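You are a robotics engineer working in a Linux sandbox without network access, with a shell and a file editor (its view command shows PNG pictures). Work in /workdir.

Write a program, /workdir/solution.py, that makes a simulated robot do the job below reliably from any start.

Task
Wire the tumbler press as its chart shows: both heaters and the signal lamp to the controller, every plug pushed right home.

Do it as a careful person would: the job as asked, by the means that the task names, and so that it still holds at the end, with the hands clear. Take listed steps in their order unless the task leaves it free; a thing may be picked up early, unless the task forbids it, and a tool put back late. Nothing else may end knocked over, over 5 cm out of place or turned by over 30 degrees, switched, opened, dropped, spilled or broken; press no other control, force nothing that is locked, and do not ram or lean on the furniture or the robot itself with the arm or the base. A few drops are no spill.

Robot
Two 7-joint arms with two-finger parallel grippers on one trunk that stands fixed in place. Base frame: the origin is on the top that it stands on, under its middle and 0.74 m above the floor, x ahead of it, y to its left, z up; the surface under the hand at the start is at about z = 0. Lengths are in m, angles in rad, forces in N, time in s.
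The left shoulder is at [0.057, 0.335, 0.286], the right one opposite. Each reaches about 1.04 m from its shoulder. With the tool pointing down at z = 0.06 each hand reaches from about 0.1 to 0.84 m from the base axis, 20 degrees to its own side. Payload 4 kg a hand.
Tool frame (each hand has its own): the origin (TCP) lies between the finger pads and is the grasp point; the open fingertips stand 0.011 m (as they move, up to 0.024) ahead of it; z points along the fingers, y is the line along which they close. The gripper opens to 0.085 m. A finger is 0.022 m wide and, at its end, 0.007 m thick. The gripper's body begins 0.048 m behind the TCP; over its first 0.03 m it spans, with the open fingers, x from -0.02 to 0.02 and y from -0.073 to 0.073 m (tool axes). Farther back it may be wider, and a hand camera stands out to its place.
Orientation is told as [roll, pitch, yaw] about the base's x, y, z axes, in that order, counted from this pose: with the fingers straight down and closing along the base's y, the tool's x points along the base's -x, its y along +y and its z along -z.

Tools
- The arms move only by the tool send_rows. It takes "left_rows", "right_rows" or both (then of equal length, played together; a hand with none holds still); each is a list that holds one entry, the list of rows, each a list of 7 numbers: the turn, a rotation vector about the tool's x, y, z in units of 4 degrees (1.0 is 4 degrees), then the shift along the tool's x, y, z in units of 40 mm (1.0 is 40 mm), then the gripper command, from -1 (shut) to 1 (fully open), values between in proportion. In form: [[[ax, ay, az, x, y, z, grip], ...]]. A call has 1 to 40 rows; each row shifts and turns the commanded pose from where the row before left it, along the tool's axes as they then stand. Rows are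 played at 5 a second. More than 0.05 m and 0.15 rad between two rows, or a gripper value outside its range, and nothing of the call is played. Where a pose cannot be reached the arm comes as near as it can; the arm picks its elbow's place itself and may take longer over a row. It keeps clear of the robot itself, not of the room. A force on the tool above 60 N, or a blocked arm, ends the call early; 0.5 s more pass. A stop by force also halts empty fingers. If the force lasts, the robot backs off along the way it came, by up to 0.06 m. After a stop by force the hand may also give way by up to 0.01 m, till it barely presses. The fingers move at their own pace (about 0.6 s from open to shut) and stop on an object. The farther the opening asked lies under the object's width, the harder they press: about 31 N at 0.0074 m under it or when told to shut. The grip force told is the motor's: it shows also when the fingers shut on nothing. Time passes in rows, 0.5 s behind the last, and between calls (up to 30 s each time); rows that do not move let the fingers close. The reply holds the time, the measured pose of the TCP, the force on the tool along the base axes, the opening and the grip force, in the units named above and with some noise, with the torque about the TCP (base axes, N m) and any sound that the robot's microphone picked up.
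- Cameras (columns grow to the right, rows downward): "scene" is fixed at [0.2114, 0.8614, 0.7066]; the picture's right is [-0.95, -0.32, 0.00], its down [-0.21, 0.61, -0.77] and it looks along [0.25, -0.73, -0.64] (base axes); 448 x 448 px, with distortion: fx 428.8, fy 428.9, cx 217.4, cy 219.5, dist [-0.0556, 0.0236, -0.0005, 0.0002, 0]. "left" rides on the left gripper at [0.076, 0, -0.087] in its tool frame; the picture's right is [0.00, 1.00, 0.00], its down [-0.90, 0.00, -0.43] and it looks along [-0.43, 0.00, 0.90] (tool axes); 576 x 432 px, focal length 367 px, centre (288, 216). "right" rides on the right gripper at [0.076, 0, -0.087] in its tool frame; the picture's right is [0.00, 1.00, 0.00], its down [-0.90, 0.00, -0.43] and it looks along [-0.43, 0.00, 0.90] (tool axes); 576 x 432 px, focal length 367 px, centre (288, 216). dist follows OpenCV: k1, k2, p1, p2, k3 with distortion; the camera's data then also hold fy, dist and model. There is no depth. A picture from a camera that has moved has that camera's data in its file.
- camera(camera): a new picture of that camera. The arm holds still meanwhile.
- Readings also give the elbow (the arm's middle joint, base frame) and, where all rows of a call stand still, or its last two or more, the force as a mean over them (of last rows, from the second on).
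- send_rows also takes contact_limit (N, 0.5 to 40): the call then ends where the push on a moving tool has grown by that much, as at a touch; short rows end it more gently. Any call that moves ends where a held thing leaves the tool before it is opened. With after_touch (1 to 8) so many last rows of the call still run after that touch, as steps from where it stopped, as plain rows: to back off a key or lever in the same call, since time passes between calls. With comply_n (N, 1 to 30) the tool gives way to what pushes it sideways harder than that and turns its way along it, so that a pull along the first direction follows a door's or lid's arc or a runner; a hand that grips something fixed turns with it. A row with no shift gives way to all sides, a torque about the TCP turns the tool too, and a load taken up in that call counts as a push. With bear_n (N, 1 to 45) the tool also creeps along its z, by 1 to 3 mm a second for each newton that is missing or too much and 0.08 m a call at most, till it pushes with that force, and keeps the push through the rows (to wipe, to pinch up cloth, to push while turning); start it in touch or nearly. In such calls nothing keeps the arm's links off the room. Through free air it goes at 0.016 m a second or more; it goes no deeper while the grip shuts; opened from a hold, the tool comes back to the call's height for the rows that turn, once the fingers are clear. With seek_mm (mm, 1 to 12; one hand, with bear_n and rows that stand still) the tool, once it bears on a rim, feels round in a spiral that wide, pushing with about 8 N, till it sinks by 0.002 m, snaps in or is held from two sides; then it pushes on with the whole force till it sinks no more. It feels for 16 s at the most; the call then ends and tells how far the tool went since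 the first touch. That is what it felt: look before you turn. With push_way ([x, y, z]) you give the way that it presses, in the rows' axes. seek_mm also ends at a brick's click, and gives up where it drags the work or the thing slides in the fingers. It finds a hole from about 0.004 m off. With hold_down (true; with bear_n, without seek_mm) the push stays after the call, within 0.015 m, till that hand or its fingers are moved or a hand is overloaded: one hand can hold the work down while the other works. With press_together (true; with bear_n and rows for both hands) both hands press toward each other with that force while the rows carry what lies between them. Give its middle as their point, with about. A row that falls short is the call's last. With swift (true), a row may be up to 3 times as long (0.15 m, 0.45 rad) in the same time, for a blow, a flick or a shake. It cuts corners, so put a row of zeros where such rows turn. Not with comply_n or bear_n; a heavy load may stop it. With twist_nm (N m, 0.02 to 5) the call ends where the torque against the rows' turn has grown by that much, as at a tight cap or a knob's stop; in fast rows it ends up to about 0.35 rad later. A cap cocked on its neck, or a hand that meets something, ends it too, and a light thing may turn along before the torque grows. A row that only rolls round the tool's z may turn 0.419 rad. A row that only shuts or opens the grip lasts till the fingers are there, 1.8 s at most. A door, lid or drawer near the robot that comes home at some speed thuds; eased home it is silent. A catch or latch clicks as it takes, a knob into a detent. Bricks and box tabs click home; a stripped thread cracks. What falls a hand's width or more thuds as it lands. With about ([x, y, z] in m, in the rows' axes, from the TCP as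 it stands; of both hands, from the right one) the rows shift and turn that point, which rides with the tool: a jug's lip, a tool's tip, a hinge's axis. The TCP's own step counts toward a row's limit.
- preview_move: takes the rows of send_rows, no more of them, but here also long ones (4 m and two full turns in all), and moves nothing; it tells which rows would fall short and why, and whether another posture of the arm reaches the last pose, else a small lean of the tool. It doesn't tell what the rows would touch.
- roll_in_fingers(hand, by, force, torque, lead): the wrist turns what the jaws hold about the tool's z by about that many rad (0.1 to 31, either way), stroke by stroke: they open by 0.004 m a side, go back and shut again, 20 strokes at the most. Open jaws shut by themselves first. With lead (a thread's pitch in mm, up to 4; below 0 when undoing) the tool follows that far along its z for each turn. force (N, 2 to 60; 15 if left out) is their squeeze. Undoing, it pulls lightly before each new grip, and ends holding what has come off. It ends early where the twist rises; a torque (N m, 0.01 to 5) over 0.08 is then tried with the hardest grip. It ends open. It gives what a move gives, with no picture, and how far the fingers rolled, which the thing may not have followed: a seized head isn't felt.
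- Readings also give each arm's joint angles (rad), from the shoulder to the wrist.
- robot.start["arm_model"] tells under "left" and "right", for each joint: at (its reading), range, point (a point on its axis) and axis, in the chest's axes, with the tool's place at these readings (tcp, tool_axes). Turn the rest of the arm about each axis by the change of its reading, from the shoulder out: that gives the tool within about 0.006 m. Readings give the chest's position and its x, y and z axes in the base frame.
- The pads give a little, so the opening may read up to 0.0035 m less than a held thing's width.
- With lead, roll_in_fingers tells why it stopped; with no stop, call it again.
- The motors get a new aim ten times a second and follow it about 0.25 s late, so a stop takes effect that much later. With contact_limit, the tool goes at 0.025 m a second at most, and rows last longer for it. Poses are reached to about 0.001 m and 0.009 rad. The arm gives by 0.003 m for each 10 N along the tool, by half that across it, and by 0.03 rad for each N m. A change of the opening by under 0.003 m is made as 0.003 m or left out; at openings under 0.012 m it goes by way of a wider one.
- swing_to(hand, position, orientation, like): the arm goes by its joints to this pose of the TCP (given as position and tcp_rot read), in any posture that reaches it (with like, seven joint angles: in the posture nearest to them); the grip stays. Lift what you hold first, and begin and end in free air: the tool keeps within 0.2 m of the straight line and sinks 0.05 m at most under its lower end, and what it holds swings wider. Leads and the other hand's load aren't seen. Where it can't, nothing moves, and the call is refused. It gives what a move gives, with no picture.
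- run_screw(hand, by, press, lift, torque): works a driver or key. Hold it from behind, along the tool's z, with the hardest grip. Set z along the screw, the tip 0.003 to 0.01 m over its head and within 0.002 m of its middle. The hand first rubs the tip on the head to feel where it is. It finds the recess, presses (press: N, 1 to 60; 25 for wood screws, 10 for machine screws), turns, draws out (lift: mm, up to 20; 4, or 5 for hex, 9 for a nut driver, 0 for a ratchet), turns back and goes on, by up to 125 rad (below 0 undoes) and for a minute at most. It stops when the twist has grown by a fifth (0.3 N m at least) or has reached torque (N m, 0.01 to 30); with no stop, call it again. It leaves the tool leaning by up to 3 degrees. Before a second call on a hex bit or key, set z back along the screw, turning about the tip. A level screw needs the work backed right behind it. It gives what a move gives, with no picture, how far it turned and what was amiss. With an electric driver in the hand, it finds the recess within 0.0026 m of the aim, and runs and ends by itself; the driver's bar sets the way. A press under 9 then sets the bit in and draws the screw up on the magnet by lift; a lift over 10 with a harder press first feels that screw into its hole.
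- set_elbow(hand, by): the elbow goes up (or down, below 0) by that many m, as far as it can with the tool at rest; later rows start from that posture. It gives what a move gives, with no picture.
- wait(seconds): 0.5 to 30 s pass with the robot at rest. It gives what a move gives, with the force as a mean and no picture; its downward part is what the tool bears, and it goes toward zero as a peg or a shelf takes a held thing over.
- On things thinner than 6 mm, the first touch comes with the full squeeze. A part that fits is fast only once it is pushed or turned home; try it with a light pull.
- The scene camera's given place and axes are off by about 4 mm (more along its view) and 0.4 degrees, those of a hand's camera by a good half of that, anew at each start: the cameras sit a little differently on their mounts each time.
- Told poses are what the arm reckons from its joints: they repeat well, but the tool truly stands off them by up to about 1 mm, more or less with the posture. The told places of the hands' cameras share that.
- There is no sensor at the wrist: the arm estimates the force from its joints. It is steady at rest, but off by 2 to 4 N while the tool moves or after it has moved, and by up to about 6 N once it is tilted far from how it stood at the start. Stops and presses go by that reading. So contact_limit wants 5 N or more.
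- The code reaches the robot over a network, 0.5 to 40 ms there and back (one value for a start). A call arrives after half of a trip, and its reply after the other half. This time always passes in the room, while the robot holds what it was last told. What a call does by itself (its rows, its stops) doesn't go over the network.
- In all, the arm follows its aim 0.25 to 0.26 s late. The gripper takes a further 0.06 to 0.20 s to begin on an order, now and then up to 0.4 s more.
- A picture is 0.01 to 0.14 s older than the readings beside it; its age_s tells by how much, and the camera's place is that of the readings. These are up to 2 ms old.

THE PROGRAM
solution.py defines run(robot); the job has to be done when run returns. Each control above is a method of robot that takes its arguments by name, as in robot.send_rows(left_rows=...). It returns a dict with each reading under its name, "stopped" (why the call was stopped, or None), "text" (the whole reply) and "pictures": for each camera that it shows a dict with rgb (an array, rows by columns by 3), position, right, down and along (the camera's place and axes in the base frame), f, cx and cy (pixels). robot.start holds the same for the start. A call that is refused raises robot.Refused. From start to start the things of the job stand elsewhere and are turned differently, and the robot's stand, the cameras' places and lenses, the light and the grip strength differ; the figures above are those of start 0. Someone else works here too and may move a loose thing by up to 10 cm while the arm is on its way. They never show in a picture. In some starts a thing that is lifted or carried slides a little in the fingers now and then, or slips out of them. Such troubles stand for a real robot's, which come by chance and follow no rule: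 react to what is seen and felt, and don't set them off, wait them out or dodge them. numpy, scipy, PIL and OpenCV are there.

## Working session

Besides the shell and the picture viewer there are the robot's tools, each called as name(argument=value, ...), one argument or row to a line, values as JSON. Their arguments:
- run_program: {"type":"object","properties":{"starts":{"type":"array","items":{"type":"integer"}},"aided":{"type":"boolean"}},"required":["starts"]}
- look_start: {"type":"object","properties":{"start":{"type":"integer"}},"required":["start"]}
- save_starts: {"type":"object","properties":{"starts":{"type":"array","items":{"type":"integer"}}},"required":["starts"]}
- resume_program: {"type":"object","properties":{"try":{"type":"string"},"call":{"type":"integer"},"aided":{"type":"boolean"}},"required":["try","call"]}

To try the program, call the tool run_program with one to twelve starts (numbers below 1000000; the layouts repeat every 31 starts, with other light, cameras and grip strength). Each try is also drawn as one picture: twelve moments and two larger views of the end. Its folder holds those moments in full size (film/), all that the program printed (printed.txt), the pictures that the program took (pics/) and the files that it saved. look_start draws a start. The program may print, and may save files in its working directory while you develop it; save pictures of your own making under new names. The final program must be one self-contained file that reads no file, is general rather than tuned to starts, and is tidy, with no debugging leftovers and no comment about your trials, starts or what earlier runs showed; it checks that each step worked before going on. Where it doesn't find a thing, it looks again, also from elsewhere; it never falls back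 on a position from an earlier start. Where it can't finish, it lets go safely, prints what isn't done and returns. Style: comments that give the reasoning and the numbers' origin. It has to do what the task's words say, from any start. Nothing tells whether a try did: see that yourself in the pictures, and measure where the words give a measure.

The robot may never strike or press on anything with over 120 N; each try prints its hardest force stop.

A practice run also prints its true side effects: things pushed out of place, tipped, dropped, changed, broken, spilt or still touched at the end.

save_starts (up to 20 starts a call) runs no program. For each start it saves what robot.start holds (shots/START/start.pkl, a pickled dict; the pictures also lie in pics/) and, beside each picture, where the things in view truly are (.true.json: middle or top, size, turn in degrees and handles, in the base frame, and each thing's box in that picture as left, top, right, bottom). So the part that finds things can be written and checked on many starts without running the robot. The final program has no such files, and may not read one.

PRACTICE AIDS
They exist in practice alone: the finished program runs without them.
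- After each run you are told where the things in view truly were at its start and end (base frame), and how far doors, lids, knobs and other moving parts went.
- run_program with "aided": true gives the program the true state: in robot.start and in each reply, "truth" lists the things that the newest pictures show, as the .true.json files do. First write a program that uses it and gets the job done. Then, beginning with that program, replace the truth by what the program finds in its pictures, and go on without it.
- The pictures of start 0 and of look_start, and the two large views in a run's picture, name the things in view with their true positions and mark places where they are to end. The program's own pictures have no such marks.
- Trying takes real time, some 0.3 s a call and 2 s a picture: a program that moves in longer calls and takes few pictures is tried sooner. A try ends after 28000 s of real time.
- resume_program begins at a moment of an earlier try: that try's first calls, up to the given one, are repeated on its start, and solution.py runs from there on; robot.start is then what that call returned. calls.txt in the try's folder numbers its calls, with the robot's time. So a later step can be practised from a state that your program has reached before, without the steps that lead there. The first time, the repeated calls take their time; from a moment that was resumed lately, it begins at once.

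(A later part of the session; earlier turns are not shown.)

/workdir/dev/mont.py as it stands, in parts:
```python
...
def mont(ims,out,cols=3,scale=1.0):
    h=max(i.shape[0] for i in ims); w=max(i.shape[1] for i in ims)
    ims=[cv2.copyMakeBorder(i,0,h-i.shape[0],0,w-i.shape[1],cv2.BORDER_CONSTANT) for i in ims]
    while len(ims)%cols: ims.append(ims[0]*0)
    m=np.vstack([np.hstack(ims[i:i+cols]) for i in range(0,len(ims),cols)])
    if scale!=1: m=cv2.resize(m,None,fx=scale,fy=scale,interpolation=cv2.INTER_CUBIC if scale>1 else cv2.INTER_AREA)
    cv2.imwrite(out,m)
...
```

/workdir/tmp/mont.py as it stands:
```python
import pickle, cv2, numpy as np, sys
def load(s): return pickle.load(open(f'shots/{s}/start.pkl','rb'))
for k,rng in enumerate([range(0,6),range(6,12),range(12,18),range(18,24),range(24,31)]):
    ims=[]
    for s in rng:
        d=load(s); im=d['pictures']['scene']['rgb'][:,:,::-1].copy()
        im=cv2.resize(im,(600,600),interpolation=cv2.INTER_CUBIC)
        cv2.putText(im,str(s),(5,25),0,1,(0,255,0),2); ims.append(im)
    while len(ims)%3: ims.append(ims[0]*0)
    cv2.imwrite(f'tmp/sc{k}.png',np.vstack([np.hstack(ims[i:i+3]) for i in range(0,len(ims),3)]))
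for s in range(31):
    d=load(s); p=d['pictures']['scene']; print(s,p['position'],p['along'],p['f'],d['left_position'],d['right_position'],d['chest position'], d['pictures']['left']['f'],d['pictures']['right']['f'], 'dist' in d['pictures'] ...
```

```bash
cd /workdir && ls -la . dev tmp runs && cat dev/base.py dev/geo.py dev/mont.py
```

```text
.:
total 44
drwxr-xr-x  8 agent agent 4096 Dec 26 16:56 .
drwxr-xr-x 22 root  root  4096 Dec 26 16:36 ..
drwxr-xr-x  2 agent agent 4096 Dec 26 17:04 dev
drwxr-xr-x  2 agent agent 4096 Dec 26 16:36 pics
drwxr-xr-x 16 agent agent 4096 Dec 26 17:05 runs
drwxr-xr-x 33 agent agent 4096 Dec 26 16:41 shots
-rw-r--r--  1 agent agent 4747 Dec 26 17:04 solution.py
drwxr-xr-x  3 agent agent 4096 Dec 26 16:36 start0
drwxr-xr-x  2 agent agent 4096 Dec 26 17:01 tmp

dev:
total 40
drwxr-xr-x 2 agent agent 4096 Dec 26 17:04 .
drwxr-xr-x 8 agent agent 4096 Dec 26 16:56 ..
-rw-r--r-- 1 agent agent 3093 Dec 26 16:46 base.py
-rw-r--r-- 1 agent agent  855 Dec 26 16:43 e1.py
-rw-r--r-- 1 agent agent 1155 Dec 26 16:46 e2.py
-rw-r--r-- 1 agent agent 1105 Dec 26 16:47 e3.py
-rw-r--r-- 1 agent agent 2912 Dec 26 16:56 e4.py
-rw-r--r-- 1 agent agent 1654 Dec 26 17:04 e5.py
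-rw-r--r-- 1 agent agent 1066 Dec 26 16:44 geo.py
-rw-r--r-- 1 agent agent  741 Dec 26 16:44 mont.py

runs:
total 64
drwxr-xr-x 16 agent agent 4096 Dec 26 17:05 .
drwxr-xr-x  8 agent agent 4096 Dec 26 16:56 ..
drwxr-xr-x  3 agent agent 4096 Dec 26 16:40 002_start1
drwxr-xr-x  4 agent agent 4096 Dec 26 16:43 004_start6
drwxr-xr-x  4 agent agent 4096 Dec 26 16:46 005_start6
drwxr-xr-x  4 agent agent 4096 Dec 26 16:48 006_start6
drwxr-xr-x  4 agent agent 4096 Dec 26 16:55 007_start11
drwxr-xr-x  4 agent agent 4096 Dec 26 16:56 007_start20
drwxr-xr-x  4 agent agent 4096 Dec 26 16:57 008_start0
drwxr-xr-x  4 agent agent 4096 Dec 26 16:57 008_start14
drwxr-xr-x  4 agent agent 4096 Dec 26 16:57 008_start16
drwxr-xr-x  4 agent agent 4096 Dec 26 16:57 008_start17
drwxr-xr-x  4 agent agent 4096 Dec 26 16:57 008_start24
drwxr-xr-x  4 agent agent 4096 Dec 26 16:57 008_start5
drwxr-xr-x  4 agent agent 4096 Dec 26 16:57 008_start9
drwxr-xr-x  4 agent agent 4096 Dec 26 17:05 009_start20

tmp:
total 18184
drwxr-xr-x 2 agent agent    4096 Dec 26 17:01 .
drwxr-xr-x 8 agent agent    4096 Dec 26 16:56 ..
-rw-r--r-- 1 agent agent   46656 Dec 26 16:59 cal.pkl
-rw-r--r-- 1 agent agent    5785 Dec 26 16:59 cal.py
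-rw-r--r-- 1 agent agent    1197 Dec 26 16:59 cal2.py
-rw-r--r-- 1 agent agent     923 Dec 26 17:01 hdr.py
-rw-r--r-- 1 agent agent  620371 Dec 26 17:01 m.png
-rw-r--r-- 1 agent agent     818 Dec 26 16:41 mont.py
-rw-r--r-- 1 agent agent 3120290 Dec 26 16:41 sc0.png
-rw-r--r-- 1 agent agent 3172950 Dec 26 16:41 sc1.png
-rw-r--r-- 1 agent agent 3223268 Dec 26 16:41 sc2.png
-rw-r--r-- 1 agent agent 3222310 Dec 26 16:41 sc3.png
-rw-r--r-- 1 agent agent 3727753 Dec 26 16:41 sc4.png
-rw-r--r-- 1 agent agent    2815 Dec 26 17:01 t.py
-rw-r--r-- 1 agent agent 1437020 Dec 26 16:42 z.png
-rw-r--r-- 1 agent agent     276 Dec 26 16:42 z.py
import math, time, pickle
import numpy as np, cv2
from scipy.spatial.transform import Rotation as Rot
np.set_printoptions(precision=4,suppress=True,linewidth=200)
R0=np.diag([-1.,1.,-1.])
def rz(a): return Rot.from_euler('z',a).as_matrix()
def ry(a): return Rot.from_euler('y',a).as_matrix()
def rx(a): return Rot.from_euler('x',a).as_matrix()
def hand_R(yaw,lean=0.,roll=0.): return rz(yaw)@rx(roll)@ry(-lean)@R0
def wrap(a): return (a+math.pi)%(2*math.pi)-math.pi
class Bot:
    def __init__(s,robot):
        s.r=robot; s.last=robot.start; s.grip={'left':1.,'right':1.}; s.log=[]; s.yaw={'left':0.,'right':0.}; s.truth=robot.start.get('truth')
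    def pose(s,h):
        return np.array(s.last[h+'_position']), Rot.from_euler('xyz',s.last[h+'_tcp_rot']).as_matrix()@R0
    def ang(s,h):
        p,R=s.pose(h); y,r,l=Rot.from_matrix(R@R0).as_euler('ZXY')
        return np.array([s.yaw[h]+wrap(y-s.yaw[h]),-l,r])
    def rows(s,h,way,step=0.04,astep=0.13):
        p0,Ra=s.pose(h); a0=s.ang(h); out=[]; p,R=p0,Ra
        for p1,a1 in way:
            p1=np.array(p1,float); a1=np.array(list(a1)+[0]*(3-len(a1)),float)
            n=max(1,int(math.ceil(max(np.linalg.norm(p1-p0)/step,np.linalg.norm(a1-a0)/astep))))
            for i in range(1,n+1):
                q=p0+(p1-p0)*i/n; Q=hand_R(*(a0+(a1-a0)*i/n))
                out.append(list(Rot.from_matrix(R.T@Q).as_rotvec()/math.radians(4))+list(R.T@(q-p)/0.04)+[s.grip[h]]); p,R=q,Q
            p0,a0=p1,a1
        s.yaw[h]=a0[0]
        return out
    def send(s,h,rows,**k):
        for i in range(0,len(rows),40):
            s.last=s.r.send_rows(**{h+'_rows':[[[float(x) for x in r] for r in rows[i:i+40]]]},**k)
            ex=[l for l in s.last['text'].split('\n') if not l.startswith(('left','right','time','chest'))]
            if ex: print('   >>',ex)
        if 'truth' in s.last: s.truth=s.last['truth']
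        return s.last
    def rep(s,h,t=''):
        print(t,h,s.pose(h)[0],s.ang(h),'F',s.last[h+'_force'],'T',s.last[h+'_torque'],'w',s.last[h+'_grip_width'],s.last[h+'_finger_force'],'t',s.last['time'],s.last['stopped'])
    def go(s,h,p,a,step=0.04,**k):
        s.send(h,s.rows(h,[(p,a)],step),**k)
        q,Q=s.pose(h)
        print('go',h,np.round(p,4),'err',np.round((q-p)*1000,1),np.round(Rot.from_matrix(Q@hand_R(*a).T).as_rotvec(),3),'F',s.last[h+'_force'],'w',s.last[h+'_grip_width'],'t',s.last['time'],s.last['stopped'])
    def setgrip(s,h,w,n=4):
        s.grip[h]=max(-1,min(1,w/0.085*2-1)); s.send(h,[[0]*6+[s.grip[h]]]*n); s.rep(h,'grip')
    def pic(s,c,name=''):
        r=s.r.camera(camera=c); p=r['pictures'][c]
        if 'truth' in r: s.truth=r['truth']
        s.log.append(dict(name=name,cam=c,pic=p,truth=s.truth,last={k:v for k,v in s.last.items() if k!='pictures'}))
        pickle.dump(s.log,open('log.pkl','wb'))
        return p
    def tr(s,name,near=None):
        l=[t for t in s.truth if t['name']==name]
        if near is not None: l=[min(l,key=lambda t:np.linalg.norm(np.array(t['centre'])-near))]
        print('  truth',[(t['centre'],t['yaw'],t['tilt']) for t in l]); return l
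import pickle,numpy as np,cv2
def ray(p,uv):
    uv=np.array(uv,float)
    x=(uv[...,0]-p['cx'])/p['f']; y=(uv[...,1]-p['cy'])/p.get('fy',p['f'])
    if 'dist' in p:
        q=cv2.undistortPoints(np.stack([x,y],-1).reshape(-1,1,2),np.eye(3),np.array(p['dist'])).reshape(uv.shape); x,y=q[...,0],q[...,1]
    d=x[...,None]*p['right']+y[...,None]*p['down']+p['along']
    return d/np.linalg.norm(d,axis=-1,keepdims=True)
def proj(p,X):
    X=np.array(X,float)-p['position']; z=X@p['along']; x=X@p['right']/z; y=X@p['down']/z
    if 'dist' in p:
        k1,k2,p1,p2,k3=p['dist']; r=x*x+y*y; k=1+k1*r+k2*r*r+k3*r**3
        x,y=x*k+2*p1*x*y+p2*(r+2*x*x), y*k+p1*(r+2*y*y)+2*p2*x*y
    return np.stack([p['cx']+p['f']*x,p['cy']+p.get('fy',p['f'])*y],-1)
def onz(p,uv,z=0):
    d=ray(p,uv); return p['position']+d*((z-p['position'][2])/d[...,2:3])
def tri(obs):
    A=np.zeros((3,3)); b=np.zeros(3)
    for p,uv in obs:
        d=ray(p,uv); M=np.eye(3)-np.outer(d,d); A+=M; b+=M@p['position']
    X=np.linalg.solve(A,b); return X,[np.round(proj(p,X)-uv,1) for p,uv in obs]
import sys,cv2,numpy as np
def mont(ims,out,cols=3,scale=1.0):
    h=max(i.shape[0] for i in ims); w=max(i.shape[1] for i in ims)
    ims=[cv2.copyMakeBorder(i,0,h-i.shape[0],0,w-i.shape[1],cv2.BORDER_CONSTANT) for i in ims]
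    while len(ims)%cols: ims.append(ims[0]*0)
    m=np.vstack([np.hstack(ims[i:i+cols]) for i in range(0,len(ims),cols)])
    if scale!=1: m=cv2.resize(m,None,fx=scale,fy=scale,interpolation=cv2.INTER_CUBIC if scale>1 else cv2.INTER_AREA)
    cv2.imwrite(out,m)
if __name__=='__main__':
    cols=int(sys.argv[1]); sc=float(sys.argv[2]); ims=[]
    for f in sys.argv[3:]:
        i=cv2.imread(f); cv2.putText(i,f.split('/')[-1][:-4],(3,14),0,0.5,(0,255,0),1); ims.append(i)
    mont(ims,'/workdir/tmp/m.png',cols,sc)
```

```bash
cd /workdir && cat dev/e4.py dev/e5.py
```

```text
def proj(p,X):
    X=np.array(X,float)-p['position']; z=X@p['along']; x=X@p['right']/z; y=X@p['down']/z
    if 'dist' in p:
        k1,k2,p1,p2,k3=p['dist']; r=x*x+y*y; k=1+k1*r+k2*r*r+k3*r**3
        x,y=x*k+2*p1*x*y+p2*(r+2*x*x), y*k+p1*(r+2*y*y)+2*p2*x*y
    return np.stack([p['cx']+p['f']*x,p['cy']+p.get('fy',p['f'])*y],-1)
def classes(rgb):
    hsv=cv2.cvtColor(rgb,cv2.COLOR_RGB2HSV); h,s,v=[hsv[...,i].astype(int) for i in range(3)]
    return (h>=103)&(h<=122)&(s>85)&(v>30),(h>=5)&(h<=13)&(s>160)&(v>70)
def rough(pics):
    g=np.stack(np.meshgrid(np.arange(-0.1,1.0,0.01),np.arange(-0.7,0.7,0.01),indexing='ij'),-1)
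    ring=np.array([[0.05*math.cos(a),0.05*math.sin(a),z] for a in np.arange(12)*math.pi/6 for z in (0.02,0.045,0.07)])
    X=np.concatenate([g,0*g[...,:1]],-1)[:,:,None,:]+ring
    hit=[0,0]
    for p in pics:
        uv=np.round(proj(p,X)).astype(int); H,W=p['rgb'].shape[:2]
        ok=(uv[...,0]>=0)&(uv[...,0]<W)&(uv[...,1]>=0)&(uv[...,1]<H)
        uv[~ok]=0
        for k,m in enumerate(classes(p['rgb'])): hit[k]=hit[k]+(m[uv[...,1],uv[...,0]]&ok).mean(-1)
    hit=[cv2.GaussianBlur(x.astype(np.float32),(0,0),1) for x in hit]
    G=g.reshape(-1,2); a,b=[x.ravel() for x in hit]; ia=np.argsort(-a)[:1500]; ib=np.argsort(-b)[:1500]
    D=np.linalg.norm(G[ia][:,None]-G[ib][None],axis=-1)
    sc=np.sqrt(a[ia][:,None]*b[ib][None])*np.exp(-((D-0.585)/0.08)**2)
    i,j=np.unravel_index(sc.argmax(),sc.shape)
    return G[ia[i]],G[ib[j]],a[ia[i]],b[ib[j]],D[i,j]
def run(robot):
    b=Bot(robot); Z=np.array([0,0,1.]); pics=list(robot.start['pictures'].values())
    for h,sg in (('left',1),('right',-1)):
        p=b.pose(h)[0]
        b.send(h,b.rows(h,[([p[0],p[1],0.42],[0]),([0.36,0.2*sg,0.42],[0,-0.2])]))
    for h in ('left','right'): pics.append(b.pic(h,'high'))
    A,B,sa,sb,D=rough(pics); u=np.array([*(B-A)/D,0]); n=np.array([u[1],-u[0],0]); c=np.array([*A,0])+u*(D*0.25/0.585)+n*0.058
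    th=math.atan2(n[1],n[0]); print('rough',c,math.degrees(th),sa,sb,D)
    h,o,sg=('right','left',1) if th>0 else ('left','right',-1)
    b.send(o,b.rows(o,[([0.3,0.6*sg,0.42],[0.6*sg,0]),([0.0,0.72*sg,0.36],[1.5*sg,0])])); b.rep(o); print(b.last[o+'_joint angles'],b.last[o+'_elbow'])
    Y=th-sg*math.pi
    def view(name,uu,nn,z,dy,lean):
        R=hand_R(Y+dy,lean); p=c+uu*u+nn*n+z*Z-R@[0.076,0,-0.087]
        b.go(h,p,[Y+dy,lean]); print('    ',b.last[h+'_joint angles'],b.last[h+'_elbow']); b.pic(h,name)
        b.log[-1]['rough']=(c,th)
    b.go(h,c+0.1*n+0.38*Z,[Y,-0.2])
    view('fingers',0.03,0.19,0.25,0,-0.35)
    view('sock',-0.08,0.18,0.2,0.55,0.45)
    view('sock',-0.17,0.16,0.2,0.1,0.35)
    view('sock',0.02,0.19,0.2,0,0.45)
    view('sock',0.17,0.18,0.2,-0.5,0.45)
    view('sock',0.28,0.16,0.2,-0.1,0.35)
    view('survey',0.28,0.105,0.36,0,-0.3)
    view('survey',0.02,0.105,0.36,0,-0.3)
    view('survey',-0.24,0.105,0.36,0,-0.3)
    b.pic('scene','end')
def run(robot):
    b=Bot(robot); h='right'; Z=np.array([0,0,1.]); o='left'; sg=1
    for hh,s in (('left',1),('right',-1)):
        p=b.pose(hh)[0]; b.send(hh,b.rows(hh,[([p[0],p[1],0.42],[0])]))
    b.send(o,b.rows(o,[([0.3,0.6*sg,0.42],[0.6*sg,0]),([0.0,0.72*sg,0.36],[1.5*sg,0])]))
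    th=math.radians(45); n=np.array([math.cos(th),math.sin(th),0]); u=np.array([-n[1],n[0],0])
    c=np.array([0.4732,-0.1274,0]); Y=th-math.pi; L=math.radians(16)
    b.go(h,c+0.1*n+0.38*Z,[Y,0])
    def tipdown(lean,yaw): return hand_R(yaw,lean)@[0,0,0.0235]
    for name,near,r,pin,dest in (('probe plug',[0.49,-0.098,0],0.0062,0.014,(0.095,0.035)),('heater plug',[0.57,-0.13,0],0.0078,0.010,(0.10,-0.08))):
        b.truth=robot.start['truth']; t=b.tr(name,np.array(near))[0]; y=math.radians(t['yaw']+90); d=np.array([math.cos(y),math.sin(y),0]); P=np.array(t['centre'])
        P=P-d*(pin-0.008)/2
        ya=y+math.pi/2; ya=Y+wrap(ya-Y)
        if abs(ya-Y)>math.pi/2: ya=Y+wrap(ya+math.pi-Y)
        le=0.15; G=P.copy(); G[2]=r+0.0042; G=G-tipdown(le,ya)
        b.go(h,G+0.05*Z+0.02*n,[ya,le]); b.setgrip(h,0.038)
        b.go(h,G+0.012*Z,[ya,le],step=0.02); b.go(h,G+0.006*Z,[ya,le]); b.pic(h)
        b.go(h,G-0.008*Z,[ya,le],step=0.002,contact_limit=5); print('tip z',(b.pose(h)[0]+tipdown(le,ya))[2]); b.pic(h); b.tr(name,P)
        b.setgrip(h,0); b.pic(h); b.tr(name,P)
        q=b.pose(h)[0]; b.go(h,q+0.025*Z+0.005*n,[ya,le],step=0.01); b.pic(h); b.tr(name,P)
        T=c+dest[0]*n+dest[1]*u; T[2]=q[2]
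        b.go(h,T+0.025*Z,[ya,le],step=0.02); b.go(h,T+0.002*Z,[ya,le],step=0.01); b.setgrip(h,0.04); b.go(h,T+0.1*Z,[ya,le]); b.pic(h); b.tr(name,T)
```

```bash
cd /workdir && cat tmp/cal.py tmp/cal2.py tmp/hdr.py
```

```text
import sys,glob,math,time; sys.path.insert(0,'dev')
from geo import *; from mont import mont
from scipy.spatial.transform import Rotation as Rot
from scipy.optimize import least_squares
from scipy.ndimage import map_coordinates
np.set_printoptions(precision=2,suppress=True,linewidth=200)
R0=np.diag([-1.,1,-1]); Z=np.array([0,0,1.])
CAMP=np.array([0.076,0,-0.087]); a=math.asin(0.4305); CAMR=np.array([[0,1,0],[-math.cos(a),0,-math.sin(a)],[-math.sin(a),0,math.cos(a)]]).T
def pj(pos,R,X,f=367.1,k=0):
    Y=(np.asarray(X)-pos)@R; xy=Y[...,:2]/Y[...,2:]; return xy*f*(1+k*(xy**2).sum(-1,keepdims=True))+[288,216]
def samp(im,uv): return map_coordinates(im,[uv[...,1],uv[...,0]],order=1,mode='nearest')
def fedges(w,g=(0.0078,0.0088,0.011,0.011,0,0.0075)):
    P=[];T=[];O=[]
    zt,zt2,xr,xf,dy,th=g
    for s in (1,-1):
        y=w/2+dy
        for A,B,n in [((xr,y+0.002,zt),(xr,y+0.006,zt),4),((0.007,y,zt2),(-0.006,y,zt2),8),((-xf,y,0.003),(-xf,y,-0.018),12),((xr,y+th,0.0065),(xr,y+th,0.001),5)]:
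            A=np.array(A)*[1,s,1];B=np.array(B)*[1,s,1]
            for t in np.linspace(0,1,n): P.append(A+(B-A)*t); T.append((B-A)/np.linalg.norm(B-A)); O.append([0,s*(y+0.004),0])
    return np.array(P),np.array(T),np.array(O)
def normals(pos,R,P,T,O):
    q=pj(pos,R,P); d=pj(pos,R,P+0.001*T)-q; d/=np.linalg.norm(d,axis=1,keepdims=True); nr=d[:,::-1]*[1,-1]
    nr*=np.sign(((q-pj(pos,R,O))*nr).sum(1))[:,None]; return q,nr
def fingers(rgb,w):
    V=cv2.GaussianBlur(rgb.max(2).astype(np.float32),(0,0),0.7); P,T,O=fedges(w)
    q,nr=normals(CAMP,CAMR,P,T,O)
    r=np.arange(-0.009,0.0091,0.0006); D=np.stack(np.meshgrid(r,r,r),-1).reshape(-1,1,3)
    Q=pj(CAMP+D,CAMR,P); sc=(samp(V,Q+2*nr)-samp(V,Q-2*nr)).mean(1); q=Q[sc.argmax()]
    s=np.arange(-4,4.01,0.25); pr=samp(V,q[:,None]+s[None,:,None]*nr[:,None]); lo=pr[:,:4].mean(1); hi=pr[:,-4:].mean(1)
    g=np.maximum(np.diff(pr,axis=1),0)**2; e=(g*(s[1:]+s[:-1])/2).sum(1)/(g.sum(1)+1e-9); ok=hi>1.5*lo+10
    return q+e[:,None]*nr,nr,ok
SU=np.array([-0.273,-0.218,-0.096,-0.048,0,0.048,0.096,0.195,0.308,0.362]); KIND='hphplhplhp'
RES=0.0005
def templ(k):
    x,z=np.meshgrid(np.arange(-128,129)*RES/4,np.arange(-104,105)*RES/4); r=0.003
    d=np.hypot(np.maximum(abs(x)-0.0125+r,0),np.maximum(abs(z)-0.01+r,0)); t=(d<r)*1.0
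    t[{'h':np.hypot(x,z)<0.0033,'p':np.hypot(x,z)<0.0023,'l':(abs(x)<0.0067)&(abs(z)<0.0033)}[k]]=0
    return cv2.GaussianBlur(t,(0,0),4)[::4,::4].astype(np.float32)
TP={k:templ(k) for k in 'hpl'}
def frame(x): u=np.array([-math.sin(x[2]),math.cos(x[2]),0]); n=np.array([math.cos(x[2]),math.sin(x[2]),0]); return np.array([x[0],x[1],0]),u,n
def rect(rgb,pos,R,o,u,hu,hz):
    U,H=np.meshgrid(np.arange(-round(hu/RES),round(hu/RES)+1)*RES,np.arange(-round(hz/RES),round(hz/RES)+1)*RES)
    uv=pj(pos,R,o+U[...,None]*u+H[...,None]*Z).astype(np.float32)
    return cv2.remap(rgb.min(2).astype(np.float32),uv[...,0],uv[...,1],cv2.INTER_LINEAR)
def find(rgb,pos,R,S,u,k,rad=0.006):
    q=pj(pos,R,S)
    if (S-pos)@R[:,2]<0.05 or not(25<q[0]<551 and 20<q[1]<262): return None
    im=rect(rgb,pos,R,S,u,0.016+rad,0.013+rad); m=cv2.matchTemplate(im,TP[k],cv2.TM_CCOEFF_NORMED)
    i,j=np.unravel_index(m.argmax(),m.shape)
    if m[i,j]<0.7 or i in(0,m.shape[0]-1) or j in (0,m.shape[1]-1): return None
    sub=lambda a,b,c:0.5*(a-c)/(a-2*b+c)
    X=S+u*(j+sub(*m[i,j-1:j+2])-m.shape[1]//2)*RES+Z*(i+sub(*m[i-1:i+2,j])-m.shape[0]//2)*RES
    return pj(pos,R,X),m[i,j]
def coarse(views,x0):
    c,u,n=frame(x0); maps=[]
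    for rgb,pos,R in views:
        m=cv2.matchTemplate(rect(rgb,pos,R,c+0.045*u+0.045*Z,u,0.4,0.06),TP['h'],cv2.TM_CCOEFF_NORMED)
        maps.append(cv2.dilate(np.maximum(np.nan_to_num(m)-0.4,0),np.ones((7,7))))
    G=np.stack(np.meshgrid(np.arange(-0.04,0.041,0.002),np.arange(-0.04,0.041,0.002),np.radians(np.arange(-7,7.1,0.4))),-1).reshape(-1,3)
    su=G[:,:1]+SU*np.cos(G[:,2:]); sn=G[:,1:2]-SU*np.sin(G[:,2:]); sc=0
    for (rgb,pos,R),m in zip(views,maps):
        pu,pn,pz=(pos-c)@u,(pos-c)@n,pos[2]; t=pn/(pn-sn); uu=pu+t*(su-pu); zz=pz+t*(0.045-pz)
        sc=sc+map_coordinates(m,[(zz-0.045)/RES+m.shape[0]//2,(uu-0.045)/RES+m.shape[1]//2],order=0).sum(1)
    g=G[sc.argmax()]; o=c+g[0]*u+g[1]*n; return np.array([o[0],o[1],x0[2]+g[2]]),sc.max()
if __name__=='__main__':
  DATA=[]
  for f in sorted(glob.glob('runs/00[78]*/log.pkl')):
    L=pickle.load(open(f,'rb')); views=[]; tools=[]; told=[]
    for l in L[2:-1]:
        h=l['cam']; p=np.array(l['last'][h+'_position']); R=Rot.from_euler('xyz',l['last'][h+'_tcp_rot']).as_matrix()@R0; P=l['pic']
        if l['name']=='fingers': w=l['last'][h+'_grip_width']; fq,fn,ok=fingers(P['rgb'],w)
        if l['name']=='sock':
            tools.append((p,R,P['rgb'])); Rc=np.array([P['right'],P['down'],P['along']]).T; Rt=Rc@CAMR.T; told.append((P['position']-Rt@CAMP,Rt,P['rgb']))
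    def fres(e,g=None):
        P=fedges(w,*([g] if g is not None else []))[0]; return (((pj(CAMP+e[:3],CAMR@Rot.from_rotvec(e[3:6]).as_matrix(),P)-fq)*fn).sum(1))[ok]
    e=least_squares(lambda e:np.r_[fres(e),e[3:]/0.004],np.zeros(6),loss='soft_l1').x
    views=[(rgb,p+R@(CAMP+e[:3]),R@CAMR) for p,R,rgb in tools]; c,th=L[4]['rough']
    t=time.time(); x,sc=coarse(views,[c[0],c[1],th]); c2,u,n=frame(x); obs=[]
    for i,(rgb,pos,R) in enumerate(views):
        for j in range(10):
            r=find(rgb,pos,R,c2+SU[j]*u+0.045*Z,u,KIND[j])
            if r: obs.append((i,j,*r))
    print(f,ok.sum(),'e',e*1000,'rms',np.std(fres(e)).round(2),'coarse',(c2-c)[:2]*1000,np.degrees([x[2],th]),round(sc,1),len(obs),np.mean([o[3] for o in obs]).round(2),round(time.time()-t,1))
    DATA.append(dict(f=f,w=w,fq=fq,fn=fn,ok=ok,tools=[t[:2] for t in tools],told=[t[:2] for t in told],obs=obs,x=x,e=e))
  pickle.dump(DATA,open('tmp/cal.pkl','wb'))
import sys; sys.path.insert(0,'tmp')
from cal import *
D=pickle.load(open('tmp/cal.pkl','rb'))
for src in ('tools','told'):
    def res(v,full=False):
        g=[v[0],v[1],0.011,v[2],0,v[3]]; su=np.insert(v[4:13],4,0); sz=v[13]; out=[]; rs=[];rf=[]
        for m,d in enumerate(D):
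            e=v[14+9*m:][:6]; c,u,n=frame(v[20+9*m:][:3]); Rc=CAMR@Rot.from_rotvec(e[3:]).as_matrix()
            r=(((pj(CAMP+e[:3],Rc,fedges(d['w'],g)[0])-d['fq'])*d['fn']).sum(1))[d['ok']]; rf.append(r); out.append(r)
            r=np.array([pj(d[src][i][0]+d[src][i][1]@(CAMP+e[:3]),d[src][i][1]@Rc,c+su[j]*u+sz*Z)-q for i,j,q,_ in d['obs']]).ravel(); rs.append(r); out.append(r*0.5)
            out.append(e/np.array([0.003]*3+[0.004]*3)*0.3)
        return (rf,rs) if full else np.concatenate(out)
    v=np.r_[0.008,0.009,0.011,0.0075,np.delete(SU,4),0.045,np.concatenate([np.r_[d['e'],d['x']] for d in D])]
    v=least_squares(res,v,x_scale='jac',max_nfev=25,loss='soft_l1',f_scale=0.3).x; rf,rs=res(v,True)
    print(src,'g',v[:4]*1000,v[4:14]*1000); print(np.array([np.std(r) for r in rf]),np.array([np.std(r) for r in rs]))
    print(v[14:].reshape(-1,9)*[1000,1000,1000,1000,1000,1000,1000,1000,57.296])
import sys; sys.path.insert(0,'tmp')
from cal import *
D=pickle.load(open('tmp/cal.pkl','rb'))
L=pickle.load(open(D[1]['f'],'rb')); e=np.array([-0.26,0.17,-3.02,-6.76,-2.34,-4.26])/1000; c,u,n=frame([0.4732,-0.12743,math.radians(45.01)])
B=np.array([u,n,Z])
def cam(l):
    h=l['cam']
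    if h!='right': P=l['pic']; return P['position'],np.array([P['right'],P['down'],P['along']]).T
    p=np.array(l['last'][h+'_position']); R=Rot.from_euler('xyz',l['last'][h+'_tcp_rot']).as_matrix()@R0
    return p+R@(CAMP+e[:3]),R@CAMR@Rot.from_rotvec(e[3:]).as_matrix()
def box(u0,u1,n0,n1,z0,z1):
    V=np.array([[a,b,cc] for a in(u0,u1) for b in(n0,n1) for cc in(z0,z1)]); return [(V[i],V[j]) for i in range(8) for j in range(i) if bin(i^j).count('1')==1]
def cyl(uu,nn,r,z0,z1):
    a=np.arange(25)*math.pi/12; o=[]
    for z in (z0,z1):
        P=np.c_[uu+r*np.cos(a),nn+r*np.sin(a),a*0+z]; o+=list(zip(P[:-1],P[1:]))
    return o
```

```bash
cd /workdir && ls runs/009_start20 runs/009_start20/pics && python3 dev/mont.py 4 0.75 $(ls runs/009_start20/pics/*.png | tail -n 10)
```

```text
runs/009_start20:
calls.txt
film
film.png
log.pkl
pics
printed.txt
solution.py

runs/009_start20/pics:
000_left.json
000_left.png
000_right.json
000_right.png
000_scene.json
000_scene.png
011_right.json
011_right.png
014_right.json
014_right.png
016_right.json
016_right.png
018_right.json
018_right.png
024_right.json
024_right.png
030_right.json
030_right.png
032_right.json
032_right.png
035_right.json
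035_right.png
037_right.json
037_right.png
043_right.json
043_right.png
```

View /workdir/tmp/m.png

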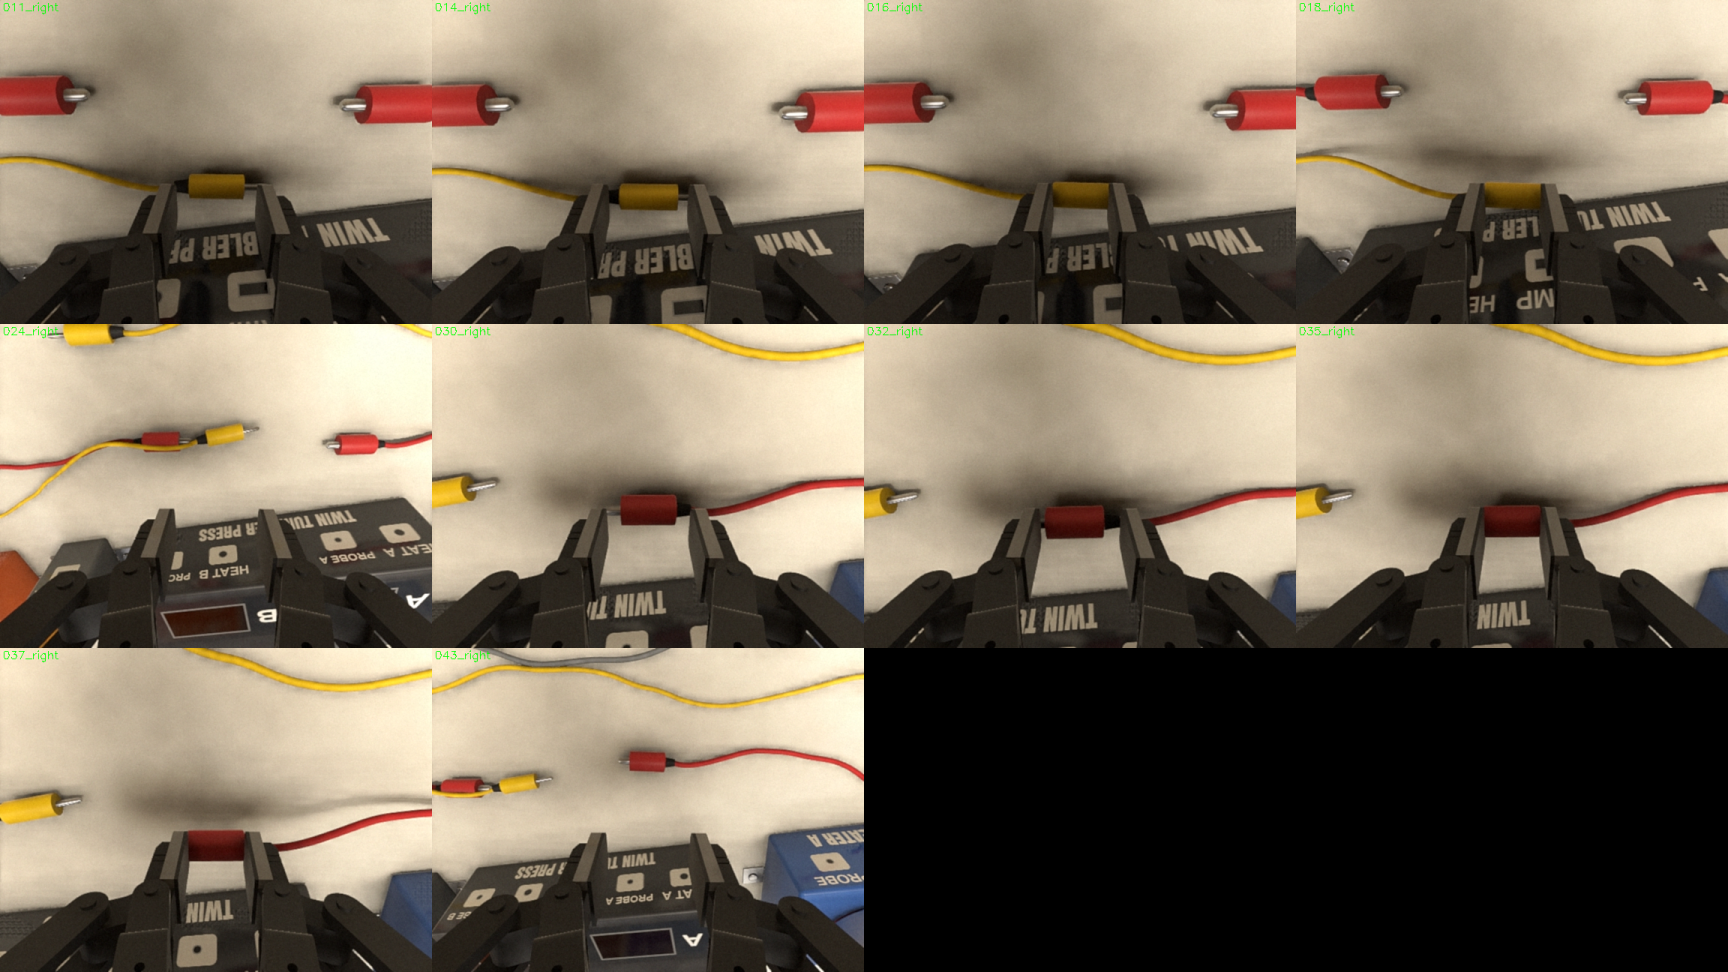

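```bash
cd /workdir && cat > tmp/sv.py <<'E'
import sys,glob,pickle,cv2; sys.path.insert(0,'dev')
from mont import mont
ims=[]
for f in ['runs/008_start0','runs/008_start14','runs/008_start24']:
    L=pickle.load(open(f+'/log.pkl','rb'))
    ims+=[l['pic']['rgb'][...,::-1] for l in L if l['name']=='survey']
mont(ims,'tmp/m.png',3,1)
print(L[-2]['truth'][:3])
E
python3 tmp/sv.py
```

```text
[{'name': 'heater lead', 'centre': [0.59, -0.212, 0.004], 'corners': [[0.697, -0.34, 0.008], [0.697, -0.34, 0.008], [0.485, -0.083, 0.008], [0.485, -0.083, 0.008]], 'top_z': 0.009}, {'name': 'heater plug', 'centre': [0.71, -0.356, 0.008], 'size': [0.016, 0.016, 0.046], 'yaw': -141.0, 'tilt': 90, 'foot_top_z': [0.0, 0.016]}, {'name': 'heater plug', 'centre': [0.474, -0.065, 0.008], 'size': [0.016, 0.016, 0.046], 'yaw': 34.0, 'tilt': 90, 'foot_top_z': [0.0, 0.016]}]
```

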